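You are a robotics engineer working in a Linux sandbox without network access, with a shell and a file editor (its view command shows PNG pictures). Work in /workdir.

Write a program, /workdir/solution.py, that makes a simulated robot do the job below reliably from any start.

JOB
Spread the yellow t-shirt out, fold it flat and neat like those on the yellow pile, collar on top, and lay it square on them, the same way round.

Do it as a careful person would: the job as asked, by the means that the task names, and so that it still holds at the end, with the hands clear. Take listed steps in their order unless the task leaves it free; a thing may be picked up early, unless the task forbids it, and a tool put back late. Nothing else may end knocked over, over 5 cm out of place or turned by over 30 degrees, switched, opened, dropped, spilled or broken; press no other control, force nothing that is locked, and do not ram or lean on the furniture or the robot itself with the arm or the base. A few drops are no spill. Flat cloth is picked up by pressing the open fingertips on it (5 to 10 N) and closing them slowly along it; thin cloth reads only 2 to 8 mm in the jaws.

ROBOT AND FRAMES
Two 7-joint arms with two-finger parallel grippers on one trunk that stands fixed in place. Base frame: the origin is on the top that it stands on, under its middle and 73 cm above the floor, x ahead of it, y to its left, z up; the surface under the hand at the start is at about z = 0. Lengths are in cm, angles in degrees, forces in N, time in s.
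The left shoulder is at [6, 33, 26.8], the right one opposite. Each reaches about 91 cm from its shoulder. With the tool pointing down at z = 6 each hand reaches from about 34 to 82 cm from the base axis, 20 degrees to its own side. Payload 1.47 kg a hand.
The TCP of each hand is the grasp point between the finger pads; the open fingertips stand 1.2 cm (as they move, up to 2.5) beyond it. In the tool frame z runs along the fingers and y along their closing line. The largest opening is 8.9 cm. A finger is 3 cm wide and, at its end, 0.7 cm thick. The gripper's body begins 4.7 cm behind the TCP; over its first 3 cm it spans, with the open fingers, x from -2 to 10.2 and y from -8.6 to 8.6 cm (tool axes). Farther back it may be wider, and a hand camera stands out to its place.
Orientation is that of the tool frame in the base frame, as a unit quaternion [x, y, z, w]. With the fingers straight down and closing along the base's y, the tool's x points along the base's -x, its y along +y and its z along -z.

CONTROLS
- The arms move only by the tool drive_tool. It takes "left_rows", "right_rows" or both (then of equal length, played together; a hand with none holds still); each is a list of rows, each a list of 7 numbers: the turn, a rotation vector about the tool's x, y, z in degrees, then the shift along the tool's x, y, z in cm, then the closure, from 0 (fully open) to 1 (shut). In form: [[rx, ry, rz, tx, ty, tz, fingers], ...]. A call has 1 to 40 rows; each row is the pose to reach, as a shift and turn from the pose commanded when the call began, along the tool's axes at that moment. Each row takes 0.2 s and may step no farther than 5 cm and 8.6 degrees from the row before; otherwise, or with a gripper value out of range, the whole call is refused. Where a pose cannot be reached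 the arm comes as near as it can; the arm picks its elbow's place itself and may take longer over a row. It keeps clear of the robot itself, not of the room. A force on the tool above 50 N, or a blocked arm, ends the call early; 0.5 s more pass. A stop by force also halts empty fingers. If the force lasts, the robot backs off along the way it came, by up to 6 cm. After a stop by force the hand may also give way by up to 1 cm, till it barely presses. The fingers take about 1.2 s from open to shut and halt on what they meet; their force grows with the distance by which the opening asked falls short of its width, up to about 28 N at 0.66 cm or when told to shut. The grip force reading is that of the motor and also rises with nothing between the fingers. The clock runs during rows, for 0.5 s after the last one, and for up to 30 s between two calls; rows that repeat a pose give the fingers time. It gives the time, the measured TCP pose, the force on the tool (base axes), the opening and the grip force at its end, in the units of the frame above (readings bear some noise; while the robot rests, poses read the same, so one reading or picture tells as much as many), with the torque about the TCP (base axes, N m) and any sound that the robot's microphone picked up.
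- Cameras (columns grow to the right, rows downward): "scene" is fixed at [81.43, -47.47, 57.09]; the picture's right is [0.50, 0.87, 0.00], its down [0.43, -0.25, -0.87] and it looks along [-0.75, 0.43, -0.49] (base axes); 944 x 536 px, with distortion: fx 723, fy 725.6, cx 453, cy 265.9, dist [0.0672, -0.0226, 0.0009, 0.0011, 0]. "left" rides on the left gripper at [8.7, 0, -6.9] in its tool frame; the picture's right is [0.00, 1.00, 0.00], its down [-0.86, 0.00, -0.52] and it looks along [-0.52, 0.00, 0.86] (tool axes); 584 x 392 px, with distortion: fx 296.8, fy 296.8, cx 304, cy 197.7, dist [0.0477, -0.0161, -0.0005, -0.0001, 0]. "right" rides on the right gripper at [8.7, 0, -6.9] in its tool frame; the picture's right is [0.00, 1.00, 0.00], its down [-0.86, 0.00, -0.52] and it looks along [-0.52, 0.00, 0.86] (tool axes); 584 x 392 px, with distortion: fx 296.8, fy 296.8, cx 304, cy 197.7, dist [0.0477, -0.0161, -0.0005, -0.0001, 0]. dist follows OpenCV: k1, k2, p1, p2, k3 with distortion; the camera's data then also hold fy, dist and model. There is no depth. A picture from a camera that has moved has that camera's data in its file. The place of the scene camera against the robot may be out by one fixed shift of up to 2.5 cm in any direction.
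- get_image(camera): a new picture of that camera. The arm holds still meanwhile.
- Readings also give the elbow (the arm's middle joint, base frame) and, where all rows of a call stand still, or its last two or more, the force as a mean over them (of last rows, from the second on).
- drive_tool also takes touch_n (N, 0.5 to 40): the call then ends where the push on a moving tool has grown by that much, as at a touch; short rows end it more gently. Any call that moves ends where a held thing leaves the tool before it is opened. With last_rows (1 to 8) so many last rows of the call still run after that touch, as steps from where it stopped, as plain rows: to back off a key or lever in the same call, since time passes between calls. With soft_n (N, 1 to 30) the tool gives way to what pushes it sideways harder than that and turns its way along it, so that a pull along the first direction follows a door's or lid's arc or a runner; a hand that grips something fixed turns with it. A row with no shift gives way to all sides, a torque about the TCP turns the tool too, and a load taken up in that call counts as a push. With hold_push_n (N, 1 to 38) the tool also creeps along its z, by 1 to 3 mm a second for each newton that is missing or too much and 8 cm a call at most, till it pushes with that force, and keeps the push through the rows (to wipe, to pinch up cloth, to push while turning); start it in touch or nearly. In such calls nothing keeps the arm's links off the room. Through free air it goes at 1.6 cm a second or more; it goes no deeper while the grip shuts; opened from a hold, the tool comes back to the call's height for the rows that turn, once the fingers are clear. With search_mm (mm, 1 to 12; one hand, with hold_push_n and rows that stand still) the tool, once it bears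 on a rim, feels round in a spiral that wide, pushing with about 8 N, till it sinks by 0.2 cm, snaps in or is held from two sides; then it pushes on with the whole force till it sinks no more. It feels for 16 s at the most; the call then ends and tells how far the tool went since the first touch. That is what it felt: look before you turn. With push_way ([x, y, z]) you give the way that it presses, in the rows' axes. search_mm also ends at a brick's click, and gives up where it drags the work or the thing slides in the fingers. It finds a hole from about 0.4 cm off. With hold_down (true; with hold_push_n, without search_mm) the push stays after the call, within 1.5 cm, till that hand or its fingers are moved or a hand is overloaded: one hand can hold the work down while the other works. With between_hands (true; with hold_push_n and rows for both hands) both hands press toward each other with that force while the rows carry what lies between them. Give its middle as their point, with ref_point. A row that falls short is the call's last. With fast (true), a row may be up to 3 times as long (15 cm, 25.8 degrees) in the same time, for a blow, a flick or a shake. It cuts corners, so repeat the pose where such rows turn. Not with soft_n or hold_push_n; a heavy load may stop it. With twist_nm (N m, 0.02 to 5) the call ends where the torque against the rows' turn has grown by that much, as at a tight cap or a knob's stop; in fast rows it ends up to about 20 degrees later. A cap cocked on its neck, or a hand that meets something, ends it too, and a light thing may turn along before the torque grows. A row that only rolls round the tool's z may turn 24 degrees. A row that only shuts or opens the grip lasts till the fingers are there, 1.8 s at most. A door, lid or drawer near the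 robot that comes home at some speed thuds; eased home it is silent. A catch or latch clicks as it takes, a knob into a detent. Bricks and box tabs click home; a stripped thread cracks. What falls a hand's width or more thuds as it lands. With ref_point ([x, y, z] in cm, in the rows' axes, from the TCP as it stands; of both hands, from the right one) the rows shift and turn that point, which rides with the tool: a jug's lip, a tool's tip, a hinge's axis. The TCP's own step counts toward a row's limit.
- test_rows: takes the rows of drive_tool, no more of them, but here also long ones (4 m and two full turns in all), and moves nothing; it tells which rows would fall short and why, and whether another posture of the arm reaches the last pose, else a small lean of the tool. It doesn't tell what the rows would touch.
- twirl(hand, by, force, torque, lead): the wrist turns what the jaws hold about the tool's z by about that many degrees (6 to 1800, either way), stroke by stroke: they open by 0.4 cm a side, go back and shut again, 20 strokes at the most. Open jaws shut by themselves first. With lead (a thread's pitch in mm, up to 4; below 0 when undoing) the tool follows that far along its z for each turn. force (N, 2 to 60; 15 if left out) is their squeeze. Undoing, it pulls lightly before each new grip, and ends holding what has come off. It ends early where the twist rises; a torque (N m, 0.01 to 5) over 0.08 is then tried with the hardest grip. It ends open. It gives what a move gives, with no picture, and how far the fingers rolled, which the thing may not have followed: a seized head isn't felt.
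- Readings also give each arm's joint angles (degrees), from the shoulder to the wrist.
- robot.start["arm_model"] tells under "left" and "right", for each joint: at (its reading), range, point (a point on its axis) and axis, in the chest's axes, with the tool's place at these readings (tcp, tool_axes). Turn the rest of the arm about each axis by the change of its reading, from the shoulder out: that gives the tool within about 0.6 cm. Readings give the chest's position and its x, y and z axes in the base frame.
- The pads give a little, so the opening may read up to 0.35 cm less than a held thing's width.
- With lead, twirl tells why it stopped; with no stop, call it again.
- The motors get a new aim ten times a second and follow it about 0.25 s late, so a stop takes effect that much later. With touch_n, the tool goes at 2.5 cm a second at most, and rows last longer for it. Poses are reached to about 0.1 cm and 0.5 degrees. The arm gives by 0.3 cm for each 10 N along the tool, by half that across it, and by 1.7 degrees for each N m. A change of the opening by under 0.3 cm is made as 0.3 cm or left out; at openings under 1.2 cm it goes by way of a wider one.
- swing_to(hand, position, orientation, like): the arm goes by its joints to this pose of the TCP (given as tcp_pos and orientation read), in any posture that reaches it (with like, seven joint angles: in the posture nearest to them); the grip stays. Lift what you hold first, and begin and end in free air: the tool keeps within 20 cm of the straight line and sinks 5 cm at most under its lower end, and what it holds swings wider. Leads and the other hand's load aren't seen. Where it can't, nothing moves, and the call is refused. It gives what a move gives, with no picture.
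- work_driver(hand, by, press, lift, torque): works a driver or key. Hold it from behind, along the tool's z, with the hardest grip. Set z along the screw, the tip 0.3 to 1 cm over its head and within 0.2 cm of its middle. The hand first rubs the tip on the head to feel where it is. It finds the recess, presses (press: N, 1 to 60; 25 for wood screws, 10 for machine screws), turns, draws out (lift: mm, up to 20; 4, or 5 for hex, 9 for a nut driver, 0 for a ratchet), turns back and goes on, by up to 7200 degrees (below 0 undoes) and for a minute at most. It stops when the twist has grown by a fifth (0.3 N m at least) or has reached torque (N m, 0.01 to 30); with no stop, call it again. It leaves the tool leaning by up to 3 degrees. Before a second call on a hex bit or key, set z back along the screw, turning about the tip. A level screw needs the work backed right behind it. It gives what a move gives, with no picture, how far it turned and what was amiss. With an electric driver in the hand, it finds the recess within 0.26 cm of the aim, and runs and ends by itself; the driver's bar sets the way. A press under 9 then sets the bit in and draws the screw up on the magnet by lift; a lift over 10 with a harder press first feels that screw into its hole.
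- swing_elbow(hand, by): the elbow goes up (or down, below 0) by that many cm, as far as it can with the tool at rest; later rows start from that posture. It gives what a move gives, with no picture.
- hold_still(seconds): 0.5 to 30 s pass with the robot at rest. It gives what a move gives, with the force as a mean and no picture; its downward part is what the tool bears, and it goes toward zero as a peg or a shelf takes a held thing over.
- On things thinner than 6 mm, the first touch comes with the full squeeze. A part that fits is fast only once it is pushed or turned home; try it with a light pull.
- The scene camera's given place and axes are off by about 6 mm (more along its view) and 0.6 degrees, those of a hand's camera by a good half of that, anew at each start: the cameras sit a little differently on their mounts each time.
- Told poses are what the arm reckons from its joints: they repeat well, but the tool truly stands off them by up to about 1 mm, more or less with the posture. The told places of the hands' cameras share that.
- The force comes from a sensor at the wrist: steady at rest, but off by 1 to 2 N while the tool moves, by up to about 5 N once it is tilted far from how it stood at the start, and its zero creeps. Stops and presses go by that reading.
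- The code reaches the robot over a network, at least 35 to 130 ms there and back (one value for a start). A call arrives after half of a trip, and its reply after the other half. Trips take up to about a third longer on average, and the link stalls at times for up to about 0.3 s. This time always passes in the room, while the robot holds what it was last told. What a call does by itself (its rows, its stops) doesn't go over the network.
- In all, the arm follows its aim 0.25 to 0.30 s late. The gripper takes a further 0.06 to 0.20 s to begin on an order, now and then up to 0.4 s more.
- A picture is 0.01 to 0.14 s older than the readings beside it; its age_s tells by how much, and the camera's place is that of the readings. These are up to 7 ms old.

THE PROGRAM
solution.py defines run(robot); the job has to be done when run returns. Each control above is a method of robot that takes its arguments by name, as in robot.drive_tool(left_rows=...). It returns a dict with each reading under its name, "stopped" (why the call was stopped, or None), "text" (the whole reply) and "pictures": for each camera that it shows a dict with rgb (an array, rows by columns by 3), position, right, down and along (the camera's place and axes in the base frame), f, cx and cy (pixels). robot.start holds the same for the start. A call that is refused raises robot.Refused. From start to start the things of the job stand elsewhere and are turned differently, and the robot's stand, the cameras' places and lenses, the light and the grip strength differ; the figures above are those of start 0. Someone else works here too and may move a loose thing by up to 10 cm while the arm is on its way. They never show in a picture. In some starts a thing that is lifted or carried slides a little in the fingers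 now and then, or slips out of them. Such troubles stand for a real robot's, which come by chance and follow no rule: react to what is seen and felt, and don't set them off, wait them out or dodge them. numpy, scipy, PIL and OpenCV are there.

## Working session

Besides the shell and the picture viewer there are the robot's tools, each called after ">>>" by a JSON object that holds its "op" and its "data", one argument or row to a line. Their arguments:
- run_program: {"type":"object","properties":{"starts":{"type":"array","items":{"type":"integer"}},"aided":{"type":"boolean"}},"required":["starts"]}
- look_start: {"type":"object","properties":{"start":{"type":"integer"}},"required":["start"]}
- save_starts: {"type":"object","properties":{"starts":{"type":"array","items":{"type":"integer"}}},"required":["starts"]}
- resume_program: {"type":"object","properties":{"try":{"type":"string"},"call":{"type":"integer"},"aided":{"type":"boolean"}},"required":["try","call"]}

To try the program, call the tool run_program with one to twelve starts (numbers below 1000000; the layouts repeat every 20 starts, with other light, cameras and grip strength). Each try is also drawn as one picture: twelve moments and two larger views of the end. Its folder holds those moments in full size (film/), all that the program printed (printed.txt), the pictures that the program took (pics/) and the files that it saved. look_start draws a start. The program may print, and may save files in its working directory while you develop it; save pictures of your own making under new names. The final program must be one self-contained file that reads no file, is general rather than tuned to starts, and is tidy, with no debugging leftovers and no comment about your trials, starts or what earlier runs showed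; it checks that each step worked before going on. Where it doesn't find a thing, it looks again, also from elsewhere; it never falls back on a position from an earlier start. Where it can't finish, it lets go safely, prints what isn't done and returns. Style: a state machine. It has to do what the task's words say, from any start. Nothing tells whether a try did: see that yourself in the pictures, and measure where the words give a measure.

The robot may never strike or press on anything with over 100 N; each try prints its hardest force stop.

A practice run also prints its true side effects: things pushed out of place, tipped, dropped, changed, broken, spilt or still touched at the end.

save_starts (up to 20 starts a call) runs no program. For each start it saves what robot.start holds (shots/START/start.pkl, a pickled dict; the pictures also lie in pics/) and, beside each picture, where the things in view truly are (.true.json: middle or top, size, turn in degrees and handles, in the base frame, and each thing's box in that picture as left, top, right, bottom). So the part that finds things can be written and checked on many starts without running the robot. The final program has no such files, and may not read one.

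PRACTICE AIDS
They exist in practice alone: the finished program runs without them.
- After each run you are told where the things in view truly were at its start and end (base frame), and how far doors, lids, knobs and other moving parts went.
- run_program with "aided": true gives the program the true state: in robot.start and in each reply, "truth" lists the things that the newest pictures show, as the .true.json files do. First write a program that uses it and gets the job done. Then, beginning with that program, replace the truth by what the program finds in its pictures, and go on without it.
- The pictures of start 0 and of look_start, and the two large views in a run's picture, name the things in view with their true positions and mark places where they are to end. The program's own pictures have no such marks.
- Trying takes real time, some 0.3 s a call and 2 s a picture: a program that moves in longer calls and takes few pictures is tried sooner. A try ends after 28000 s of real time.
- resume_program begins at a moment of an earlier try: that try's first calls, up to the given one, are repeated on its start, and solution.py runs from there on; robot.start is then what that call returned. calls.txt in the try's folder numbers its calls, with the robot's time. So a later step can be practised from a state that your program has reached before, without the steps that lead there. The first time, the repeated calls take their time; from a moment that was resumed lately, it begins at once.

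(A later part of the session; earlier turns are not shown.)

```bash
cd /workdir; cat src/g_*.py
```

```text
# ---------------------------------------------------------------- the job

TIME_LIMIT = 1800.0
TIME_TO_START_OVER = 500.0
NEAREST, FARTHEST = 21.5, 71.0
TIP_INSET = 2.2
EDGE_WIDTH = 3.4
EDGE_BITE = EDGE_WIDTH - GAP
HEM_GRIP = HEM + [1.9, 0.0]
SLEEVE_GRIP = SLEEVE - [0.5, 0.4]
EDGE_LENGTH = 32.5
SLEEVE_RISE = 8.0
HALF_SPAN = 7.0
STACK_HALF_SPAN = 6.8
ALL_LAYERS = 0.45
BRUSH_HEIGHT = 2.2
PAT_SPOTS = np.array([[8.3, -5.5], [0, -6.3], [-8.5, -6], [-8.5, 0], [-8.5, 6], [0, 6.3], [8.3, 5.5], [8.0, 0]])


class Job:
    """The state machine: each state is a method that returns the next one."""

    def __init__(self, robot):
        self.robot = robot
        self.hands = Hands(robot)
        self.table = Table([*self.hands.shoulder.values(), (0, 0)])
        self.shape = self.holder = self.held_edge = None
        self.last_grips, self.progress = [], []
        self.openness, self.face_up = 0.0, False
        self.trails = self.tip_lays = self.strokes = self.drags = self.setbacks = 0
        self.resume = self.inspect_spread
        self.undone = "the t-shirt is not spread out"

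    def run(self):
        state = self.inspect_spread
        while state is not None and self.setbacks < 12 and self.time_left() > 0:
            try:
                state = state()
            except (Trouble, ValueError, self.robot.Refused) as trouble:
                print("Setback:", trouble)
                self.setbacks += 1
                state = self.recover
        if state is not None:
            self.give_up()
        print("Done: the folded t-shirt lies on the pile." if self.undone is None else "Not done: " + self.undone + ".")

    def time_left(self):
        return TIME_LIMIT - self.hands.state["clock"]

    def survey(self):
        """Pictures of the table from above; after a look that showed too little, from another place."""
        shift = [(0, 0), (6, 4), (4, -5)][self.table.failed_looks % 3]
        self.hands.travel({h: self.hands.survey_pose(h, shift) for h in HANDS})
        return [self.hands.view(h) for h in HANDS]

    def look(self):
        views = self.survey()
        self.table.see(views)
        return views

    def within_reach(self, hand, xy):
        own, other = (np.linalg.norm(xy - self.hands.shoulder[h], axis=-1) for h in (hand, OTHER[hand]))
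        return (np.minimum(own, other) > NEAREST) & (own < FARTHEST)

    def just_held(self, xy):
        return any(np.linalg.norm(xy - grip) < 7 for grip in self.last_grips)

    # ------------------------------------------------------------ spreading

    def inspect_spread(self):
        self.undone = "the t-shirt is not spread out"
        self.look()
        table = self.table
        if table.shirt is None:
            return self.inspect_spread if table.failed_looks % 3 else self.clear_pile
        self.openness = area(table.shirt) / SHIRT_AREA
        if self.openness < 0.38:
            return self.draw_out
        self.shape = Fit(table.shirt, SHIRT)
        self.face_up = table.map.print_on(table.shirt) is not None
        if self.openness > 0.84 and self.strokes < 2 and self.hem_stroke():
            return self.smooth_hem
        self.strokes = 0
        self.progress.append(self.openness)
        if not self.face_up and self.lies_flat() and self.lies_foldable():
            return self.fold_sides
        return self.draw_out if self.stalled() else self.take_edge

    def stalled(self):
        """Whether laying the t-shirt out again and again opens it no further."""
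        earlier, recent = self.progress[:-3], self.progress[-3:]
        return len(earlier) >= 9 or max(recent) < min(0.9, max(earlier, default=0.0) + 0.03)

    def draw_out(self):
        """Takes the t-shirt by its sharpest tip, leaving out those that were just held."""
        hands, table = self.hands, self.table
        self.trails = 0
        for hand in HANDS:
            for tip, _ in tips_of(table.shirt):
                if self.within_reach(hand, tip) and table.can_pinch(tip) and not self.just_held(tip):
                    self.last_grips = [tip]
                    hands.travel({OTHER[hand]: hands.waiting_pose(OTHER[hand])})
                    self.pinch_tip(hand, table.shirt, tip)
                    return self.trail_out
        return self.take_middle

    def take_middle(self):
        """Takes the t-shirt where it is thickest, when none of its tips can be had."""
        hands, shirt = self.hands, self.table.shirt
        place = GRID[shirt][np.argmax(depth_inside(shirt)[shirt])]
        self.holder = min(HANDS, key=lambda h: abs(hands.radius(h, place) - 45))
        hands.travel({OTHER[self.holder]: hands.waiting_pose(OTHER[self.holder])})
        hands.pinch_top(self.holder, place, -0.3)
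        return self.trail_out

    def clear_pile(self):
        """Takes up a t-shirt that lies amiss on the pile."""
        hands, pile = self.hands, self.table.pile
        self.trails = 0
        self.holder = "left" if self.within_reach("left", pile.origin) else "right"
        hands.travel({OTHER[self.holder]: hands.waiting_pose(OTHER[self.holder])})
        hands.pinch_top(self.holder, pile.origin, PILE_TOP)
        return self.trail_out

    def pinch_tip(self, hand, mask, tip):
        out = near_angle(pointing(mask, tip), 90 * SIDE[hand])
        spot = tip - TIP_INSET * direction(out)
        yaw = out + self.hands.camera_side(hand, [(spot, out), ((30, 20 * SIDE[hand]), 90 * SIDE[hand])])
        self.hands.pinch_tips({hand: (spot, out, yaw)})
        self.holder = hand

    def trail_out(self):
        """Trails the cloth over the table and takes its tail with the other hand, till two far corners are held."""
        hands, hand = self.hands, self.holder
        self.undone = "the t-shirt is not spread out"
        self.tip_lays, self.progress, self.resume = 0, [], self.inspect_spread
        end = self.trail(hand)
        mask, tail = self.find_tail(OTHER[hand], end)
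        self.trails += 1
        long = np.linalg.norm(tail - end) > (37 if self.trails < 2 else 27)
        if not long:
            hands.let_go([hand])
            hands.travel({hand: hands.waiting_pose(hand)})
            if self.trails > 3:
                raise Trouble("the t-shirt does not trail out")
        self.pinch_tip(OTHER[hand], mask, tail)
        return self.lay_diagonal if long else self.trail_out

    def trail(self, hand):
        """Lifts the cloth clear of the table and lays it down behind the hand, toward that hand's side."""
        hands, table, side = self.hands, self.table, SIDE[hand]
        x = table.far_edge - 13
        ys = side * np.arange(0, 38)
        free = np.cumprod(sample(table.room_to_things, np.c_[np.full(len(ys), x), ys]) > 9)
        end = np.array([x, ys[np.argmax(free * np.abs(ys))]])
        start = (min(x - 3, 50), np.clip(end[1] - 52 * side, -17, 17))
        yaw = hands.sideways(hand)
        high = hands.raised(hand, 36 if sample(table.room_to_pile, hands.tip(hand)[:2]) < 2 else HOVER)
        hands.go({hand: [high, hands.reach(hand, start, 54, yaw - 60 * side), 2, hands.reach(hand, end, 8, yaw - 10 * side)]})
        hands.check_hold([hand])
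        return end

    def find_tail(self, hand, end):
        hands, table, side = self.hands, self.table, SIDE[hand]
        hands.travel({hand: hands.overlook(hand, end + [-17, 44 * side], 48)})
        seen = Map([hands.view(hand)], 0.5)
        mask = table.cloth_near(seen, end + [-4, 25 * side], table.room_to_pile < 1.5)
        if mask is None or not (mask & seen.yellow).any():
            raise Trouble("the trailed t-shirt is not in view")
        rim = outline(mask & grow(seen.yellow, 1.0))
        worth = np.linalg.norm(rim - end, axis=1) * self.within_reach(hand, rim) * table.can_pinch(rim)
        if not worth.any():
            raise Trouble("the tail of the t-shirt is out of reach")
        return mask, rim[np.argmax(worth)]

    def lay_diagonal(self):
        """Stretches the two held corners apart and lays what hangs between them down, with its free corners in front."""
        hands, table = self.hands, self.table
        yaws = {h: hands.sideways(h) for h in HANDS}

        def line(frame, span, z):
            return {h: hands.reach(h, frame.at([0, SIDE[h] * span / 2]), z, yaws[h] + frame.angle) for h in HANDS}

        middle = (hands.now("left")[1] + hands.now("right")[1]) / 2
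        hands.follow([{h: hands.raised(h, 10) for h in HANDS},
                      line(Frame((table.far_edge - 36, np.clip(middle, -8, 4)), 0), hands.span() - 2, 42), 1])
        span = hands.stretch(54)
        box = cover_points(mirrored([[7, 0], [7, span / 2 + 3], [-12, span / 2 + 1], [-29, 10], [-29, 0]]))
        goal = table.best_place(lambda at, angle: np.minimum(table.room(at(box), -3, 0).min(1), 3) - 0.02 * abs(angle)
                                + 0.02 * at([0, 0])[:, 0, 0] - 0.03 * np.abs(at([0, 0])[:, 0, 1] + 5), range(-10, 11, 5))
        start = Frame((max(goal.origin[0] - 40, 25), np.clip(goal.origin[1], -6, 3)), 0)
        hands.follow([line(start, span, 33), 1, line(goal, span, 3.2)])
        hands.check_hold()
        self.last_grips = [hands.tip(h)[:2] for h in HANDS]
        hands.let_go(HANDS)
        return self.inspect_spread

    def take_tips(self):
        """Takes two tips that lie as far apart as the corners of a side; tips that were just held are second choice."""
        hands, table = self.hands, self.table
        place = self.work_place()
        goals = self.side_goals(Frame(place.origin + [1, 2], place.angle))
        tips = [(xy, bluntness + 0.3 * self.just_held(xy))
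                for xy, bluntness in tips_of(table.shirt) if bluntness < 0.41 and table.can_pinch(xy)]
        pairs = [(abs(np.linalg.norm(a - b) - EDGE_LENGTH) + 12 * (cost_a + cost_b) + abs(a[0] - b[0]) / 10, a, b)
                 for a, cost_a in tips for b, cost_b in tips
                 if abs(np.linalg.norm(a - b) - EDGE_LENGTH) < 7 and a[1] > b[1] - 5]
        for _, left, right in sorted(pairs, key=lambda pair: pair[0]) if self.tip_lays < 2 else []:
            line = heading(goals["left"] - goals["right"])
            turn = line - near_angle(heading(left - right), 90)
            finals = {"left": line, "right": line - 180}
            outs = {h: near_angle(pointing(table.shirt, xy), finals[h] - turn) for h, xy in zip(HANDS, (left, right))}
            spots = {h: xy - TIP_INSET * direction(outs[h]) for h, xy in zip(HANDS, (left, right))}
            offsets = self.wrists(spots, outs, goals, finals)
            if offsets:
                self.tip_lays += 1
                hands.pinch_tips({h: (spots[h], outs[h], outs[h] + offsets[h]) for h in HANDS})
                self.held_edge = goals, {h: finals[h] + offsets[h] for h in HANDS}, 30.5
                return self.lay_out
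        return self.draw_out

    def wrists(self, spots, yaws, goals, final_yaws):
        """The half turns to add to each hand's yaw to take two spots to their goals; None if they cannot be taken."""
        hands = self.hands
        if not all(self.within_reach(h, spots[h]) for h in HANDS):
            return None
        offsets = {h: hands.camera_side(h, [(spots[h], yaws[h]), (goals[h], final_yaws[h])]) for h in HANDS}
        gap = hands.gap_at({h: tip_pose(spots[h], 0, yaws[h] + offsets[h], TIP_WIDTH) for h in HANDS})
        return offsets if gap > 1.0 else None

    def work_place(self):
        """Where the t-shirt is folded: collar to the left, in free room, with all four corners within reach."""
        table, rim, shoulder = self.table, cover_points(SHIRT), self.hands.shoulder

        def worth(at, angle):
            near_hem = np.linalg.norm(at(HEM_GRIP - [0, 1.3])[:, 0] - shoulder["right"], axis=-1)
            far_sleeve = np.linalg.norm(at((SLEEVE_GRIP - [0, 1.3]) * [1, -1])[:, 0] - shoulder["left"], axis=-1)
            margins = [table.room(at(rim), -1.5, 0.5).min(1), near_hem - NEAREST, FARTHEST - 1 - far_sleeve,
                       at(SLEEVE)[:, 0, 0] - 9]
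            return np.minimum(np.min(margins, axis=0), 4.0) - 0.03 * abs(angle - 95) - 0.02 * at([0, 0])[:, 0, 0]
        return table.best_place(worth, range(83, 116, 4))

    @staticmethod
    def side_goals(place):
        return {"left": place.at(SLEEVE_GRIP - [0, EDGE_BITE]), "right": place.at(HEM_GRIP - [0, EDGE_BITE])}

    def side_grips(self, side):
        """The places on the edge, at the sleeve and at the hem, where a side of the spread t-shirt is taken."""
        shape, flip = self.shape, np.array([1, side])
        sleeve = shape.local(shape.corner(SLEEVE * flip, 82 * side)) + [-0.5, -5 * side]
        hem = shape.local(shape.corner(HEM * flip, 135 * side)) + [1.9, -5 * side]
        grips = {}
        for hand, inside in (("left", sleeve), ("right", hem)):
            edge = shape.edge(shape.at(inside), shape.angle + 90 * side)
            overhang = np.clip(1.2 - sample(self.table.room_to_edge, edge), 0.0, 1.0)
            grips[hand] = edge - 2.0 * overhang * side * shape.axes[1]
        return grips

    def hem_grips(self):
        shape = self.shape
        edges = [shape.edge(shape.at(shape.local(shape.corner(HEM * [1, side], 135 * side)) + [5, -1.9 * side]),
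                            shape.angle + 180) for side in (1, -1)]
        return [dict(zip(HANDS, edges)), dict(zip(HANDS, edges[::-1]))]

    def can_take(self, grips, out):
        spots = {h: xy - 1.3 * direction(out) for h, xy in grips.items()}
        return (abs(near_angle(heading(grips["left"] - grips["right"]) - 90, 0)) < 112
                and all(self.within_reach(h, xy) and self.table.fingers_fit(xy, out) for h, xy in spots.items()))

    def lies_foldable(self):
        return (abs(self.shape.angle - 95) < 30
                and all(self.can_take(self.side_grips(side), self.shape.angle + 90 * side) for side in (1, -1)))

    def misses(self, side):
        """How far a side's sleeve tip and hem corner lie from where a flat t-shirt has them."""
        shape, flip = self.shape, np.array([1, side])
        return np.array([np.linalg.norm(shape.corner(ab * flip, out * side) - shape.at(ab * flip))
                         for ab, out in ((SLEEVE, 82), (HEM, 135))])

    def lies_flat(self):
        """Whether sleeves, hem corners and collar lie open; a curl that outlasts many lays is put up with."""
        shape = self.shape
        slack = max(1.0, np.count_nonzero(np.greater(self.progress[:-1], 0.88)) / 4)
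        return self.openness > 0.92 and all(np.all(self.misses(side) < slack * np.array([5.0, 2.2]))
                                            and sample(shape.depth, shape.at(COLLAR * [1, side])) > -2.5 for side in (1, -1))

    def lies_free(self, side):
        """Whether a side shows whole in the silhouette, however the rest lies."""
        return self.shape.side_share[side] > 0.5 and np.all(self.misses(side) < [5.0, 6.0])

    def side_cost(self, side):
        """Laid out from side 1 the t-shirt keeps its face, from side -1 it turns over; the same grips keep its curls."""
< truncated lines 293-310 >
...self.hands
        for grips, out, goals, final_out in self.edge_choices():
            line = goals["left"] - goals["right"]
            turn = near_angle(heading(line), 90) - near_angle(heading(grips["left"] - grips["right"]), 90)
            final = near_angle(final_out, out + turn, 180) + 90
            offsets = self.can_take(grips, out) and self.wrists(
                {h: grips[h] - 1.3 * direction(out) for h in HANDS}, dict.fromkeys(HANDS, out + 90), goals,
                dict.fromkeys(HANDS, final))
            if offsets:
                self.last_grips = list(grips.values())
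                hands.pinch_edges({h: (grips[h], out, out + 90 + offsets[h]) for h in HANDS}, 2, EDGE_WIDTH)
                self.held_edge = goals, {h: final + offsets[h] for h in HANDS}, float(np.linalg.norm(line))
                return self.lay_out
        return self.take_tips

    def lay_out(self):
        """Lets the t-shirt hang from the held edge and draws it onto the table, toward the robot."""
        hands = self.hands
        goals, yaws, most = self.held_edge
        line = Frame((goals["left"] + goals["right"]) / 2, heading(goals["left"] - goals["right"]) - 90)
        way = Frame(line.origin, line.angle - np.degrees(np.arctan(SLEEVE_RISE / most)))

        def edge(ahead, z, span):
            level = np.sqrt(span ** 2 - SLEEVE_RISE ** 2)
            return {h: hands.reach(h, way.at([ahead, SIDE[h] * level / 2]), z + SIDE[h] * SLEEVE_RISE / 2, yaws[h])
                    for h in HANDS}

        hands.follow([{h: hands.raised(h, 9) for h in HANDS}, edge(28, 49, min(hands.span() - 0.5, most)), 1])
        hands.check_hold()
        span = hands.stretch(most + 2.0)
        down = {h: hands.reach(h, line.at([0, SIDE[h] * min(span, most) / 2]), 1.6, yaws[h]) for h in HANDS}
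        hands.follow([edge(47, 45.5, span), 4, edge(8.5, 6.5, span), down], step=4.2)
        hands.check_hold()
        self.last_grips = [hands.tip(h)[:2] for h in HANDS]
        hands.brush_off(line.angle + 165, 0.8, 3.5)
        return self.inspect_spread

    def hem_stroke(self):
        """The hand and the way that draw a hem corner out to its place; None if no corner lies short of it."""
        shape = self.shape
        side = max((1, -1), key=lambda s: self.misses(s)[1])
        out = direction(shape.angle + 135 * side)
        corner, goal = shape.corner(HEM * [1, side], 135 * side), shape.at(HEM * [1, side])
        way = np.array([corner - 3.0 * out, goal - 2.5 * out])
        hand = min(HANDS, key=lambda h: self.hands.radius(h, corner))
        short = np.linalg.norm(goal - corner) > 2.2 and (goal - corner) @ out > 1.0
        return (hand, way) if short and np.all(self.table.can_pinch(way) & self.within_reach(hand, way)) else None

    def smooth_hem(self):
        """Strokes a pleat or a skew out of the hem."""
        hands = self.hands
        hand, way = self.hem_stroke()
        self.strokes += 1
        yaw = heading(way[1] - way[0]) + 90
        yaw += hands.camera_side(hand, [(way[0], yaw)])
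        hands.drag({hand: [(xy, yaw) for xy in way]}, 0.3, 1.0)
        return self.inspect_spread

    # ------------------------------------------------------------ folding

    def fold_axis(self):
        """The frame that runs from the middle of the hem to the collar, allowing for the first flap's pull."""
        hem = np.mean([self.side_grips(side)["right"] for side in (1, -1)], axis=0)
        neck = self.shape.at(NECK + [0, np.clip(self.shape.neck_offset(), -2.0, 2.5) - 0.5])
        return Frame((hem + neck) / 2, heading(neck - hem))

    def fold_sides(self):
        """Folds each side, with its sleeve, onto the back."""
        axis = self.fold_axis()
        self.undone = "the t-shirt is not folded"
        for side, height in ((-1, 0.9), (1, 1.1)):
            edges, targets = self.side_grips(side), {}
            for hand, nominal, crease in (("left", SLEEVE_GRIP, 9.0), ("right", HEM_GRIP, 8.7)):
                a, b = axis.local(edges[hand])
                targets[hand] = axis.at([a, side * (2 * crease - (abs(b) + nominal[1]) / 2)])
            self.hands.fold(edges, targets, self.shape.angle - 90 * side, 2, EDGE_WIDTH, height, 12.0)
        self.drags, self.resume = 0, self.inspect_strip
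        return self.inspect_strip

    def inspect_strip(self):
        self.look()
        if self.table.shirt is None:
            raise Trouble("the t-shirt is not in view")
        self.shape = strip = Fit(self.table.shirt, STRIP, self.shape.angle + np.arange(-24, 25, 4))
        widths = strip.centre_between_sides([14, 4, -8, -18])
        turned = abs(near_angle(strip.angle - 175, 0)) < 22
        if (widths.min() < 14.5 or not 16.2 < widths.mean() < 20.5 or widths.max() > 21
                or strip.excess(2.4) > 5 or strip.lack(3.0) > 10 or abs(strip.neck_offset()) > (1.8 if turned else 2.7)):
            print("Setback: the sides are not folded evenly")
            return self.draw_out
        if turned and self.can_take(self.shoulder_grips(), strip.angle):
            return self.fold_in_half
        if self.drags >= 3:
            print("Setback: the t-shirt does not turn")
            return self.draw_out
        return self.turn_strip

    def strip_place(self):
        """Where the strip is folded in half: its collar toward the robot, in free room and within reach."""
        table, rim = self.table, cover_points(STRIP)

        def worth(at, angle):
            margins = [np.linalg.norm(at([19, -HALF_SPAN * SIDE[h]])[:, 0] - self.hands.shoulder[h], axis=-1) - NEAREST - 1
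                       for h in HANDS] + [table.room(at(rim), 1, 0).min(1)]
            return (np.minimum(np.min(margins, axis=0), 3) - 0.03 * abs(angle - 172)
                    - 0.1 * np.linalg.norm(at([0, 0])[:, 0] - [40, -5], axis=-1))
        return table.best_place(worth, range(164, 185, 4))

    def turn_strip(self):
        """Slides the strip round till its collar points at the robot."""
        hands, strip, goal = self.hands, self.shape, self.strip_place()
        turn = near_angle(goal.angle - strip.angle, 0)
        shares = np.linspace(0, 1, 5 + int(abs(turn) / 4))
        frames = [Frame(strip.origin + (goal.origin - strip.origin) * u, strip.angle + turn * u) for u in shares]
        paths = {}
        for hand, a in (("left", 14.0), ("right", -15.0)):
            site = [a, 6.5 * np.sign(strip.local(frames[1].at([a, 0]))[1])]
            path = [(frame.at(site), strip.angle + turn * u) for frame, u in zip(frames, shares)]
            offset = hands.camera_side(hand, [path[0], path[-1]])
            paths[hand] = [(xy, yaw + offset) for xy, yaw in path]
        hands.drag(paths, 0.45, 2.0)
        self.drags += 1
        self.shape = goal
        return self.inspect_strip

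    def shoulder_grips(self):
        return {h: self.shape.shoulder(-HALF_SPAN * SIDE[h]) for h in HANDS}

    def fold_in_half(self):
        """Takes the shoulders over onto the hem."""
        strip = self.shape
        hem = np.median([strip.local(strip.edge(strip.at([-10, b]), strip.angle + 180))[0] for b in (-7, -5, 0, 5, 7)])
        targets = {h: strip.at([hem + 1.7, -HALF_SPAN * SIDE[h]]) for h in HANDS}
        self.hands.fold(self.shoulder_grips(), targets, strip.angle + 180, 4, 4.2, BRUSH_HEIGHT, 25.0)
        self.undone = "the folded t-shirt is not on the pile"
        self.drags, self.resume = 0, self.inspect_packet
        return self.inspect_packet

    # ------------------------------------------------------------ stacking

    def inspect_packet(self):
        views = self.look()
        table = self.table
        if table.shirt is None:
            raise Trouble("the t-shirt is not in view")
        self.shape = packet = table.fit_packet(Map(views, 1.2), table.shirt)
        if packet is not None:
            packet.centre_between_sides([-7, -2, 3, 6])
            if self.drags < 3 and not all(self.hands.radius(h, xy) < FARTHEST - 1 and sample(table.room_to_edge, xy) > 2.0
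                                          for h, xy in self.collar_grips().items()):
                return self.draw_near
        if packet is None or packet.excess(2.0) > 2 or packet.lack(2.5) > 5:
            print("Setback: the t-shirt is not folded neatly")
            return self.draw_out
        return self.stack

    def collar_grips(self):
        return {h: self.shape.shoulder(STACK_HALF_SPAN * SIDE[h]) for h in HANDS}

    def draw_near(self):
        """Slides the folded t-shirt back from the table's edge and the end of the arms' reach."""
        packet = self.shape
        self.drags += 1
        self.hands.drag({h: [(packet.at([a, STACK_HALF_SPAN * SIDE[h]]), packet.angle + 90 * SIDE[h]) for a in (-5, -11)]
                         for h in HANDS}, 1.0, 1.0)
        return self.inspect_packet

    def stack(self):
        """Lifts the folded t-shirt by all layers of its collar end and lays it on the pile, fold first."""
        hands, packet, pile = self.hands, self.shape, self.table.pile
        edges = self.collar_grips()
        bite = hands.pinch_edges({h: (edges[h] + 0.2 * packet.axes[0], packet.angle, packet.angle + 90 * SIDE[h])
                                  for h in HANDS}, 7, 5.5, sweep=2.2, least=ALL_LAYERS)
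        left, right = (packet.local(edges[h])[0] - bite[h] + 1.0 for h in HANDS)
        held, slant = (left + right) / 2, (left - right) / 2

        def carry(frame, floor, half_span, stations):
            """The hands back to back, one as much farther along the cloth than the other as when they took it."""
            def poses(a, z, lean):
                ahead, up = slant * unit([a + FOLD_END, z])
                return {h: hands.reach(h, frame.at([a + ahead * SIDE[h], half_span * SIDE[h]]), floor + z + up * SIDE[h],
                                       frame.angle + 90 * SIDE[h], 0.0, -lean * frame.axes[0]) for h in HANDS}
            return [poses(*station) for station in stations]

        hands.follow(carry(packet, 0.0, STACK_HALF_SPAN, [(held, 6, 10), (-3, 16, 10), (-7, 25, 10)]), step=2.5)
        hands.check_hold()
        if min(map(hands.width, HANDS)) < ALL_LAYERS and self.time_left() > TIME_TO_START_OVER:
            self.resume = self.inspect_spread
            raise Trouble("not all layers of the folded t-shirt are held")
        hands.follow(carry(pile, PILE_TOP, HALF_SPAN, [(-7, 22, 30), (-9, 20, 35)]) + [3], step=2.5)
        hands.check_hold()
        descent = [(-9, 17.5, 35), (-1, 10.5, 35), (held + 0.3, 2.6, 30)]
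        hands.follow(carry(pile, PILE_TOP, HALF_SPAN, descent) + [1], step=1.6)
        self.undone, self.resume = "the t-shirt does not lie square on the pile", self.inspect_pile
        hands.brush_off(pile.angle, PILE_TOP + 3.2, 5.5)
        return self.pat_flat

    def pat_flat(self):
        """Presses the folds of the t-shirt on the pile."""
        hands, pile = self.hands, self.table.pile
        spots = pile.at(PAT_SPOTS)
        hand = "left" if min(hands.radius("left", xy) for xy in spots) > 13.5 else "right"
        hands.travel({OTHER[hand]: hands.waiting_pose(OTHER[hand]),
                      hand: hands.reach(hand, spots[0], PILE_TOP + 12, pile.angle, 2.5)})
        hands.pat(hand, spots, PILE_TOP, pile.angle)
        return self.inspect_pile

    def inspect_pile(self):
        """Looks from straight above the pile and, if something seems amiss, again from elsewhere."""
        hands, table, pile = self.hands, self.table, self.table.pile
        hands.travel({"right": hands.waiting_pose("right"),
                      "left": hands.overlook("left", (max(pile.origin[0], 32), pile.origin[1]), 62)})
        views = [hands.view("left")]
        known = (table.room_to_pile < 6.5) | (table.room_to_things < 2)
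        if table.cloth_near(Map(views, 0.5), pile.origin, known) is not None:
            raise Trouble("the t-shirt lies beside the pile")
        if self.lies_square(views) or self.lies_square(self.survey()):
            self.undone = None
            return None
        print("Setback:", self.undone)
        return self.clear_pile if self.time_left() > TIME_TO_START_OVER else None

    def lies_square(self, views):
        """Whether the pile shows a folded t-shirt on top, print up, on its edges and with nothing sticking out."""
        pile = self.table.pile
        seen, box = Map(views, PILE_TOP + 1.5), paint(pile.at(PILE_BOX))
        seen.solid &= grow(seen.yellow | paint(pile.at(PACKET)), 0.25)
        self.shape = top = self.table.fit_packet(seen, grow(box, 5.0))
        if top is None:
            return False
        top.centre_between_sides([-7, -2, 3, 6])
        allowed = grow(box, 2.0) & (grow(paint(top.at(PACKET_BOX)), 1.6) | grow(pile.mask, 0.5))
        return (np.linalg.norm(top.origin - pile.origin) < 1.8 and abs(near_angle(top.angle - pile.angle, 0)) < 9
                and area(top.mask & ~allowed) < 1)

    # ------------------------------------------------------------ setbacks

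    def put_down(self):
        """Opens the hands, but for one that alone bears the t-shirt aloft; returns that one.

        Cloth that hangs from both hands is first lowered onto the middle of the table.
        """
        hands = self.hands
        bearing = [h for h in HANDS if hands.holds(h) and hands.now(h)[2] > 12]
        if len(bearing) == 2:
            shift = np.array([38, -8]) - (hands.tip("left") + hands.tip("right"))[:2] / 2
            hands.move({h: [hands.reach(h, hands.tip(h)[:2] + shift + [ahead, 0], z, hands.now(h)[3])
                            for ahead, z in ((8, max(hands.tip(h)[2], 25)), (0, 5))] for h in HANDS})
            bearing = []
        hands.move({h: changed(hands.now(h), width=FULL_WIDTH if bearing else TIP_WIDTH) for h in HANDS if h not in bearing})
        return bearing[0] if bearing else None

    def recover(self):
        """Looks again at the stage that was reached; after a second setback there, starts over."""
        hands = self.hands
        state, self.resume = self.resume, self.inspect_spread
        self.holder = self.put_down()
        if self.holder is None:
            return state
        other = OTHER[self.holder]
        hands.move({other: hands.waiting_pose(other)}, step=2.0, touch_n=15.0)
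        hands.travel({other: hands.waiting_pose(other)})
        self.trails = 0
        return self.trail_out

    def give_up(self):
        """Lays down what is still held and takes the hands clear."""
        hands = self.hands
        try:
            hand = self.put_down()
            if hand is not None:
                hands.move({OTHER[hand]: hands.waiting_pose(OTHER[hand])})
                hands.move({hand: [hands.reach(hand, (42, -8), z, hands.now(hand)[3]) for z in (50, 8)]})
                hands.let_go([hand])
            hands.travel({h: hands.survey_pose(h) for h in HANDS})
        except (Trouble, self.robot.Refused) as trouble:
            print("Setback:", trouble)


def run(robot):
    Job(robot).run()
```

```bash
cd /workdir; cat w/v21.py; sed -n 290,312p src/g_job.py; ls; ls runs 2>/dev/null | tail -3; cat w/fp.py | head -40
```

```text
from rp import *
import mock
G={}; exec(compile(open('/workdir/solution.py').read(),'solution.py','exec'),G); G['print']=lambda *a,**k:None
for s in sys.argv[1:]:
    R=mock.Mock(int(s)%20); J=G['Job'](R); out=[]
    for i,(st,V,n,l) in enumerate(surveys('033',s)):
        J.survey=lambda:V
        if st=='inspect_pile': continue
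        if st=='inspect_strip' and out[-1][1]=='turn_strip': J.shape=G['Frame']((0,0),172)
        out.append((i,getattr(J,st)().__name__))
    print(s,' '.join(f'{i}:{n}' for i,n in out))

    def side_cost(self, side):
        """Laid out from side 1 the t-shirt keeps its face, from side -1 it turns over; the same grips keep its curls."""
        flaw = np.clip(max(self.misses(side) / [5.0, 3.5]), 0.6, 3.0)
        return 1.8 * flaw + (self.face_up == (side == 1)) + 1.7 * sum(map(self.just_held, self.side_grips(side).values()))

    def edge_choices(self):
        """The edges to lay the t-shirt out from, the best first, as (grips, heading, goals, final heading)."""
        shape, place = self.shape, self.work_place()
        goals = self.side_goals(place)
        choices = [(self.side_grips(side), shape.angle + 90 * side, goals, place.angle + 90)
                   for side in sorted((1, -1), key=self.side_cost) if self.openness > 0.72 or self.lies_free(side)]
        if self.openness > 0.72:
            across = Frame((goals["left"] + goals["right"]) / 2 + [0, 3], 15)
            choices += [(grips, shape.angle + 180, {h: across.at([0, 14.2 * SIDE[h]]) for h in HANDS}, 195.0)
                        for grips in self.hem_grips()]
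        return choices

    def take_edge(self):
        """Takes the edge from which laying out anew brings the t-shirt nearest to lying face down, collar left."""
        hands = self.hands
        for grips, out, goals, final_out in self.edge_choices():
            line = goals["left"] - goals["right"]
__pycache__
cand1.py
pics
runs
shots
solution.py
src
src_old1
src_v1
src_v2
src_v3
src_v4
src_v5
src_v6
start0
w
034_start95
034_start96
034_start98
from rp import *
# fp.py RUN starts : the overlook picture of the pile, with the verdict
run=sys.argv[1]; ims=[]; R=17; W=int(os.environ.get('W',400)); K=W/2/R
for s in sys.argv[2:]:
    d=f'/workdir/runs/{run}_start{s}'; J=job_for(s); T=J.table
    fl=sorted(glob.glob(d+'/pics/*_left.png'))[1:]; fr=sorted(glob.glob(d+'/pics/*_right.png'))[1:]
    T.see([View(load(fl[0])),View(load(fr[0]))]); pile=T.pile; c=pile.origin
    for f in fl[1:]:
        j=json.load(open(f[:-4]+'.json'))
        if abs(j['position'][2]-62)<1 and np.hypot(j['position'][0]-max(c[0],32),j['position'][1]-c[1])<1.5:
            v=View(load(f)); ok=J.lies_square([v]); top=J.shape
            im=ortho(v,c[0]-R,c[0]+R,c[1]-R,c[1]+R,5.5,K,False); P=lambda p:np.c_[(c[1]+R-p[:,1])*K,(c[0]+R-p[:,0])*K].astype(np.int32)
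            cv2.polylines(im,[P(pile.at(PILE_BOX))],True,(0,100,0),1)
            if top is not None and os.environ.get('O'): cv2.polylines(im,[P(outline(top.mask))],True,(0,0,255),1)
            cv2.putText(im,f'{s} {ok}',(5,20),0,.7,(0,0,255),2); ims.append(im)
cv2.imwrite('m.png',mont(ims,int(os.environ.get('C',4)),W))
```

```bash
cd /workdir; nproc; cat src/e_table.py; cat src/a_head.py | sed -n 1,45p
```

```text
2
# ---------------------------------------------------------------- the table

class Table:
    """What lies on the table, as seen from above by the hands' cameras."""

    def __init__(self, robot_feet):
        self.feet = np.any([np.linalg.norm(GRID - foot, axis=-1) < 7.5 for foot in robot_feet], axis=0)
        self.things = np.zeros(GRID.shape[:2], bool)
        self.top = self.pile = self.shirt = self.map = None
        self.failed_looks = 0

    def see(self, views):
        """Finds the pile, the loose t-shirt and the other things anew."""
        self.failed_looks += 1
        self.map = Map(views, 0.5)
        if self.top is None:
            self._find_top(Map(views, 0.0).bare)
        solid = self.map.solid & grow(self.top, -0.5) & ~self.feet
        self._find_pile(solid, Map(views, PILE_TOP))
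        parts = blobs(ndimage.binary_fill_holes(solid) & ~grow(self.things, 0.5), 2.0)
        shirt = max(parts, key=lambda part: area(part & self.map.yellow), default=None)
        self.shirt = shirt if shirt is not None and area(shirt & self.map.yellow) > 60 else None
        if self.shirt is not None:
            self.failed_looks = 0
            self.things = grow(grow(solid & (self.things | ~grow(shirt, 1.5)) & ~shirt, -0.5), 0.5)
            for part in blobs(grow(grow(self.map.pale & self.top, -1.25), 1.25), 10.0):
                if area(part) < 60 and not (part & grow(shirt, 1.0)).any():
                    self.things |= part
        on_pile = paint(self.pile.at(PILE_BOX))
        self.room_to_pile = -depth_inside(on_pile)
        self.room_to_things = -depth_inside(self.things & ~grow(on_pile, 4.5))
        self.room_to_feet = -depth_inside(self.feet)

    def _find_top(self, bare):
        parts = blobs(grow(bare, -0.75), 1000.0)
        if not parts:
            raise Trouble("the table is not in view")
        self.top = paint(cv2.convexHull(outline(grow(parts[0], 0.75)).astype(np.float32))[:, 0])
        self.room_to_edge = depth_inside(self.top)
        self.far_edge = float(GRID[..., 0][self.top & (np.abs(GRID[..., 1]) < 5)].max())

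    def _find_pile(self, solid, raised):
        """Takes the pile's pose wherever it stands free; while cloth touches it, the last pose holds.

        If it has never been seen free, it is sought round its print.
        """
        free = [part for part in blobs(solid, 250.0) if area(part) < 600
                and (self.pile is None or np.linalg.norm(GRID[part].mean(0) - self.pile.origin) < 13)]
        if not self._take_pile(free, raised) and self.pile is None:
            printed = blobs(grow(raised.rainbow & solid, 1.5), 30.0)
            if not self._take_pile([solid & grow(part, 12.0) for part in printed], raised):
                raise Trouble("the yellow pile is not in view")

    def _take_pile(self, parts, raised):
        fits = [(self.fit_packet(raised, part), part) for part in parts if area(part & self.map.yellow) > 0.4 * area(part)]
        fits = [(fit, part) for fit, part in fits if fit and fit.share > 0.55]
        if fits:
            self.pile, part = max(fits, key=lambda pair: pair[0].share)
            self.things |= part & grow(paint(self.pile.at(PILE_BOX)), 2.5)
        return bool(fits)

    def room(self, xy, pile_margin=0.0, edge_margin=0.0):
        """The distance of places from whatever is in the way."""
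        return np.min([sample(self.room_to_things, xy), sample(self.room_to_feet, xy) + 2.0,
                       sample(self.room_to_pile, xy) - pile_margin, sample(self.room_to_edge, xy) - edge_margin], axis=0)

    def can_pinch(self, xy):
        return ((sample(self.room_to_edge, xy) > 2.5) & (sample(self.room_to_pile, xy) > 4.5)
                & (sample(self.room_to_things, xy) > 2.5))

    def fingers_fit(self, xy, closing):
        """Whether open fingers that close along a heading stand clear of the pile and the other things."""
        footprint = Frame(xy, closing).at([[a, b] for a in (-4.2, 0, 4.2) for b in (-1.8, 1.8)])
        return sample(self.room_to_pile, footprint).min() > 1.2 and sample(self.room_to_things, footprint).min() > -0.5

    def best_place(self, worth, angles):
        """The frame on the table that is worth most; worth(at, angle) rates all places at once."""
        places = GRID[::4, ::4][self.top[::4, ::4]]
        best = []
        for angle in angles:
            axes = Frame((0, 0), angle).axes
            values = worth(lambda ab: places[:, None] + np.atleast_2d(ab) @ axes, angle)
            best.append((values.max(), *places[np.argmax(values)], angle))
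        _, x, y, angle = max(best)
        return Frame((x, y), angle)

    def cloth_near(self, seen, place, without=False):
        """The silhouette of the yellow cloth that lies nearest to a place."""
        cloth = grow(grow(seen.solid & grow(self.top, -1.2) & ~(self.feet | without), 0.75), -0.75)
        parts = [part for part in blobs(grow(grow(ndimage.binary_fill_holes(cloth), -0.5), 0.5), 60.0)
                 if area(part & seen.yellow) > 0.4 * area(part)]
        return min(parts, key=lambda part: np.linalg.norm(GRID[part] - place, axis=1).min(), default=None)

    def fit_packet(self, seen, region):
        """The pose of the folded shirt that lies in a region with its print up; the print lies toward the fold."""
        mask = self.cloth_near(seen, GRID[region].mean(0), ~grow(region, 3.0))
        rainbow = None if mask is None else seen.print_on(mask)
        if rainbow is None:
            return None
        return Fit(mask, PACKET, heading(GRID[mask].mean(0) - rainbow.mean(0)) + np.arange(-40, 41, 4))


"""Spreads the yellow t-shirt out, folds it and lays it square on the yellow pile.

Lengths are in cm and angles in degrees. The table is seen from above with the cameras on the hands.
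"""
import cv2
import numpy as np
from scipy import ndimage, optimize
from scipy.spatial.transform import Rotation

HANDS = ("left", "right")
OTHER = {"left": "right", "right": "left"}
SIDE = {"left": 1.0, "right": -1.0}
FULL_WIDTH = 8.87


class Trouble(Exception):
    """A step did not work out; the state machine recovers from it."""


def unit(v):
    v = np.asarray(v, float)
    return v / max(np.linalg.norm(v), 1e-9)


def heading(v):
    return float(np.degrees(np.arctan2(v[1], v[0])))


def direction(degrees):
    return np.array([np.cos(np.radians(degrees)), np.sin(np.radians(degrees))])


def left_of(v):
    return np.array([-v[1], v[0]])


def near_angle(angle, reference, period=360.0):
    return reference + (angle - reference + period / 2) % period - period / 2


def tip_depth(width):
    """How far the fingertips stand beyond the TCP at an opening."""
    return float(np.sqrt(5.5 ** 2 - (width / 2 - 0.89) ** 2) - 3.0)
```

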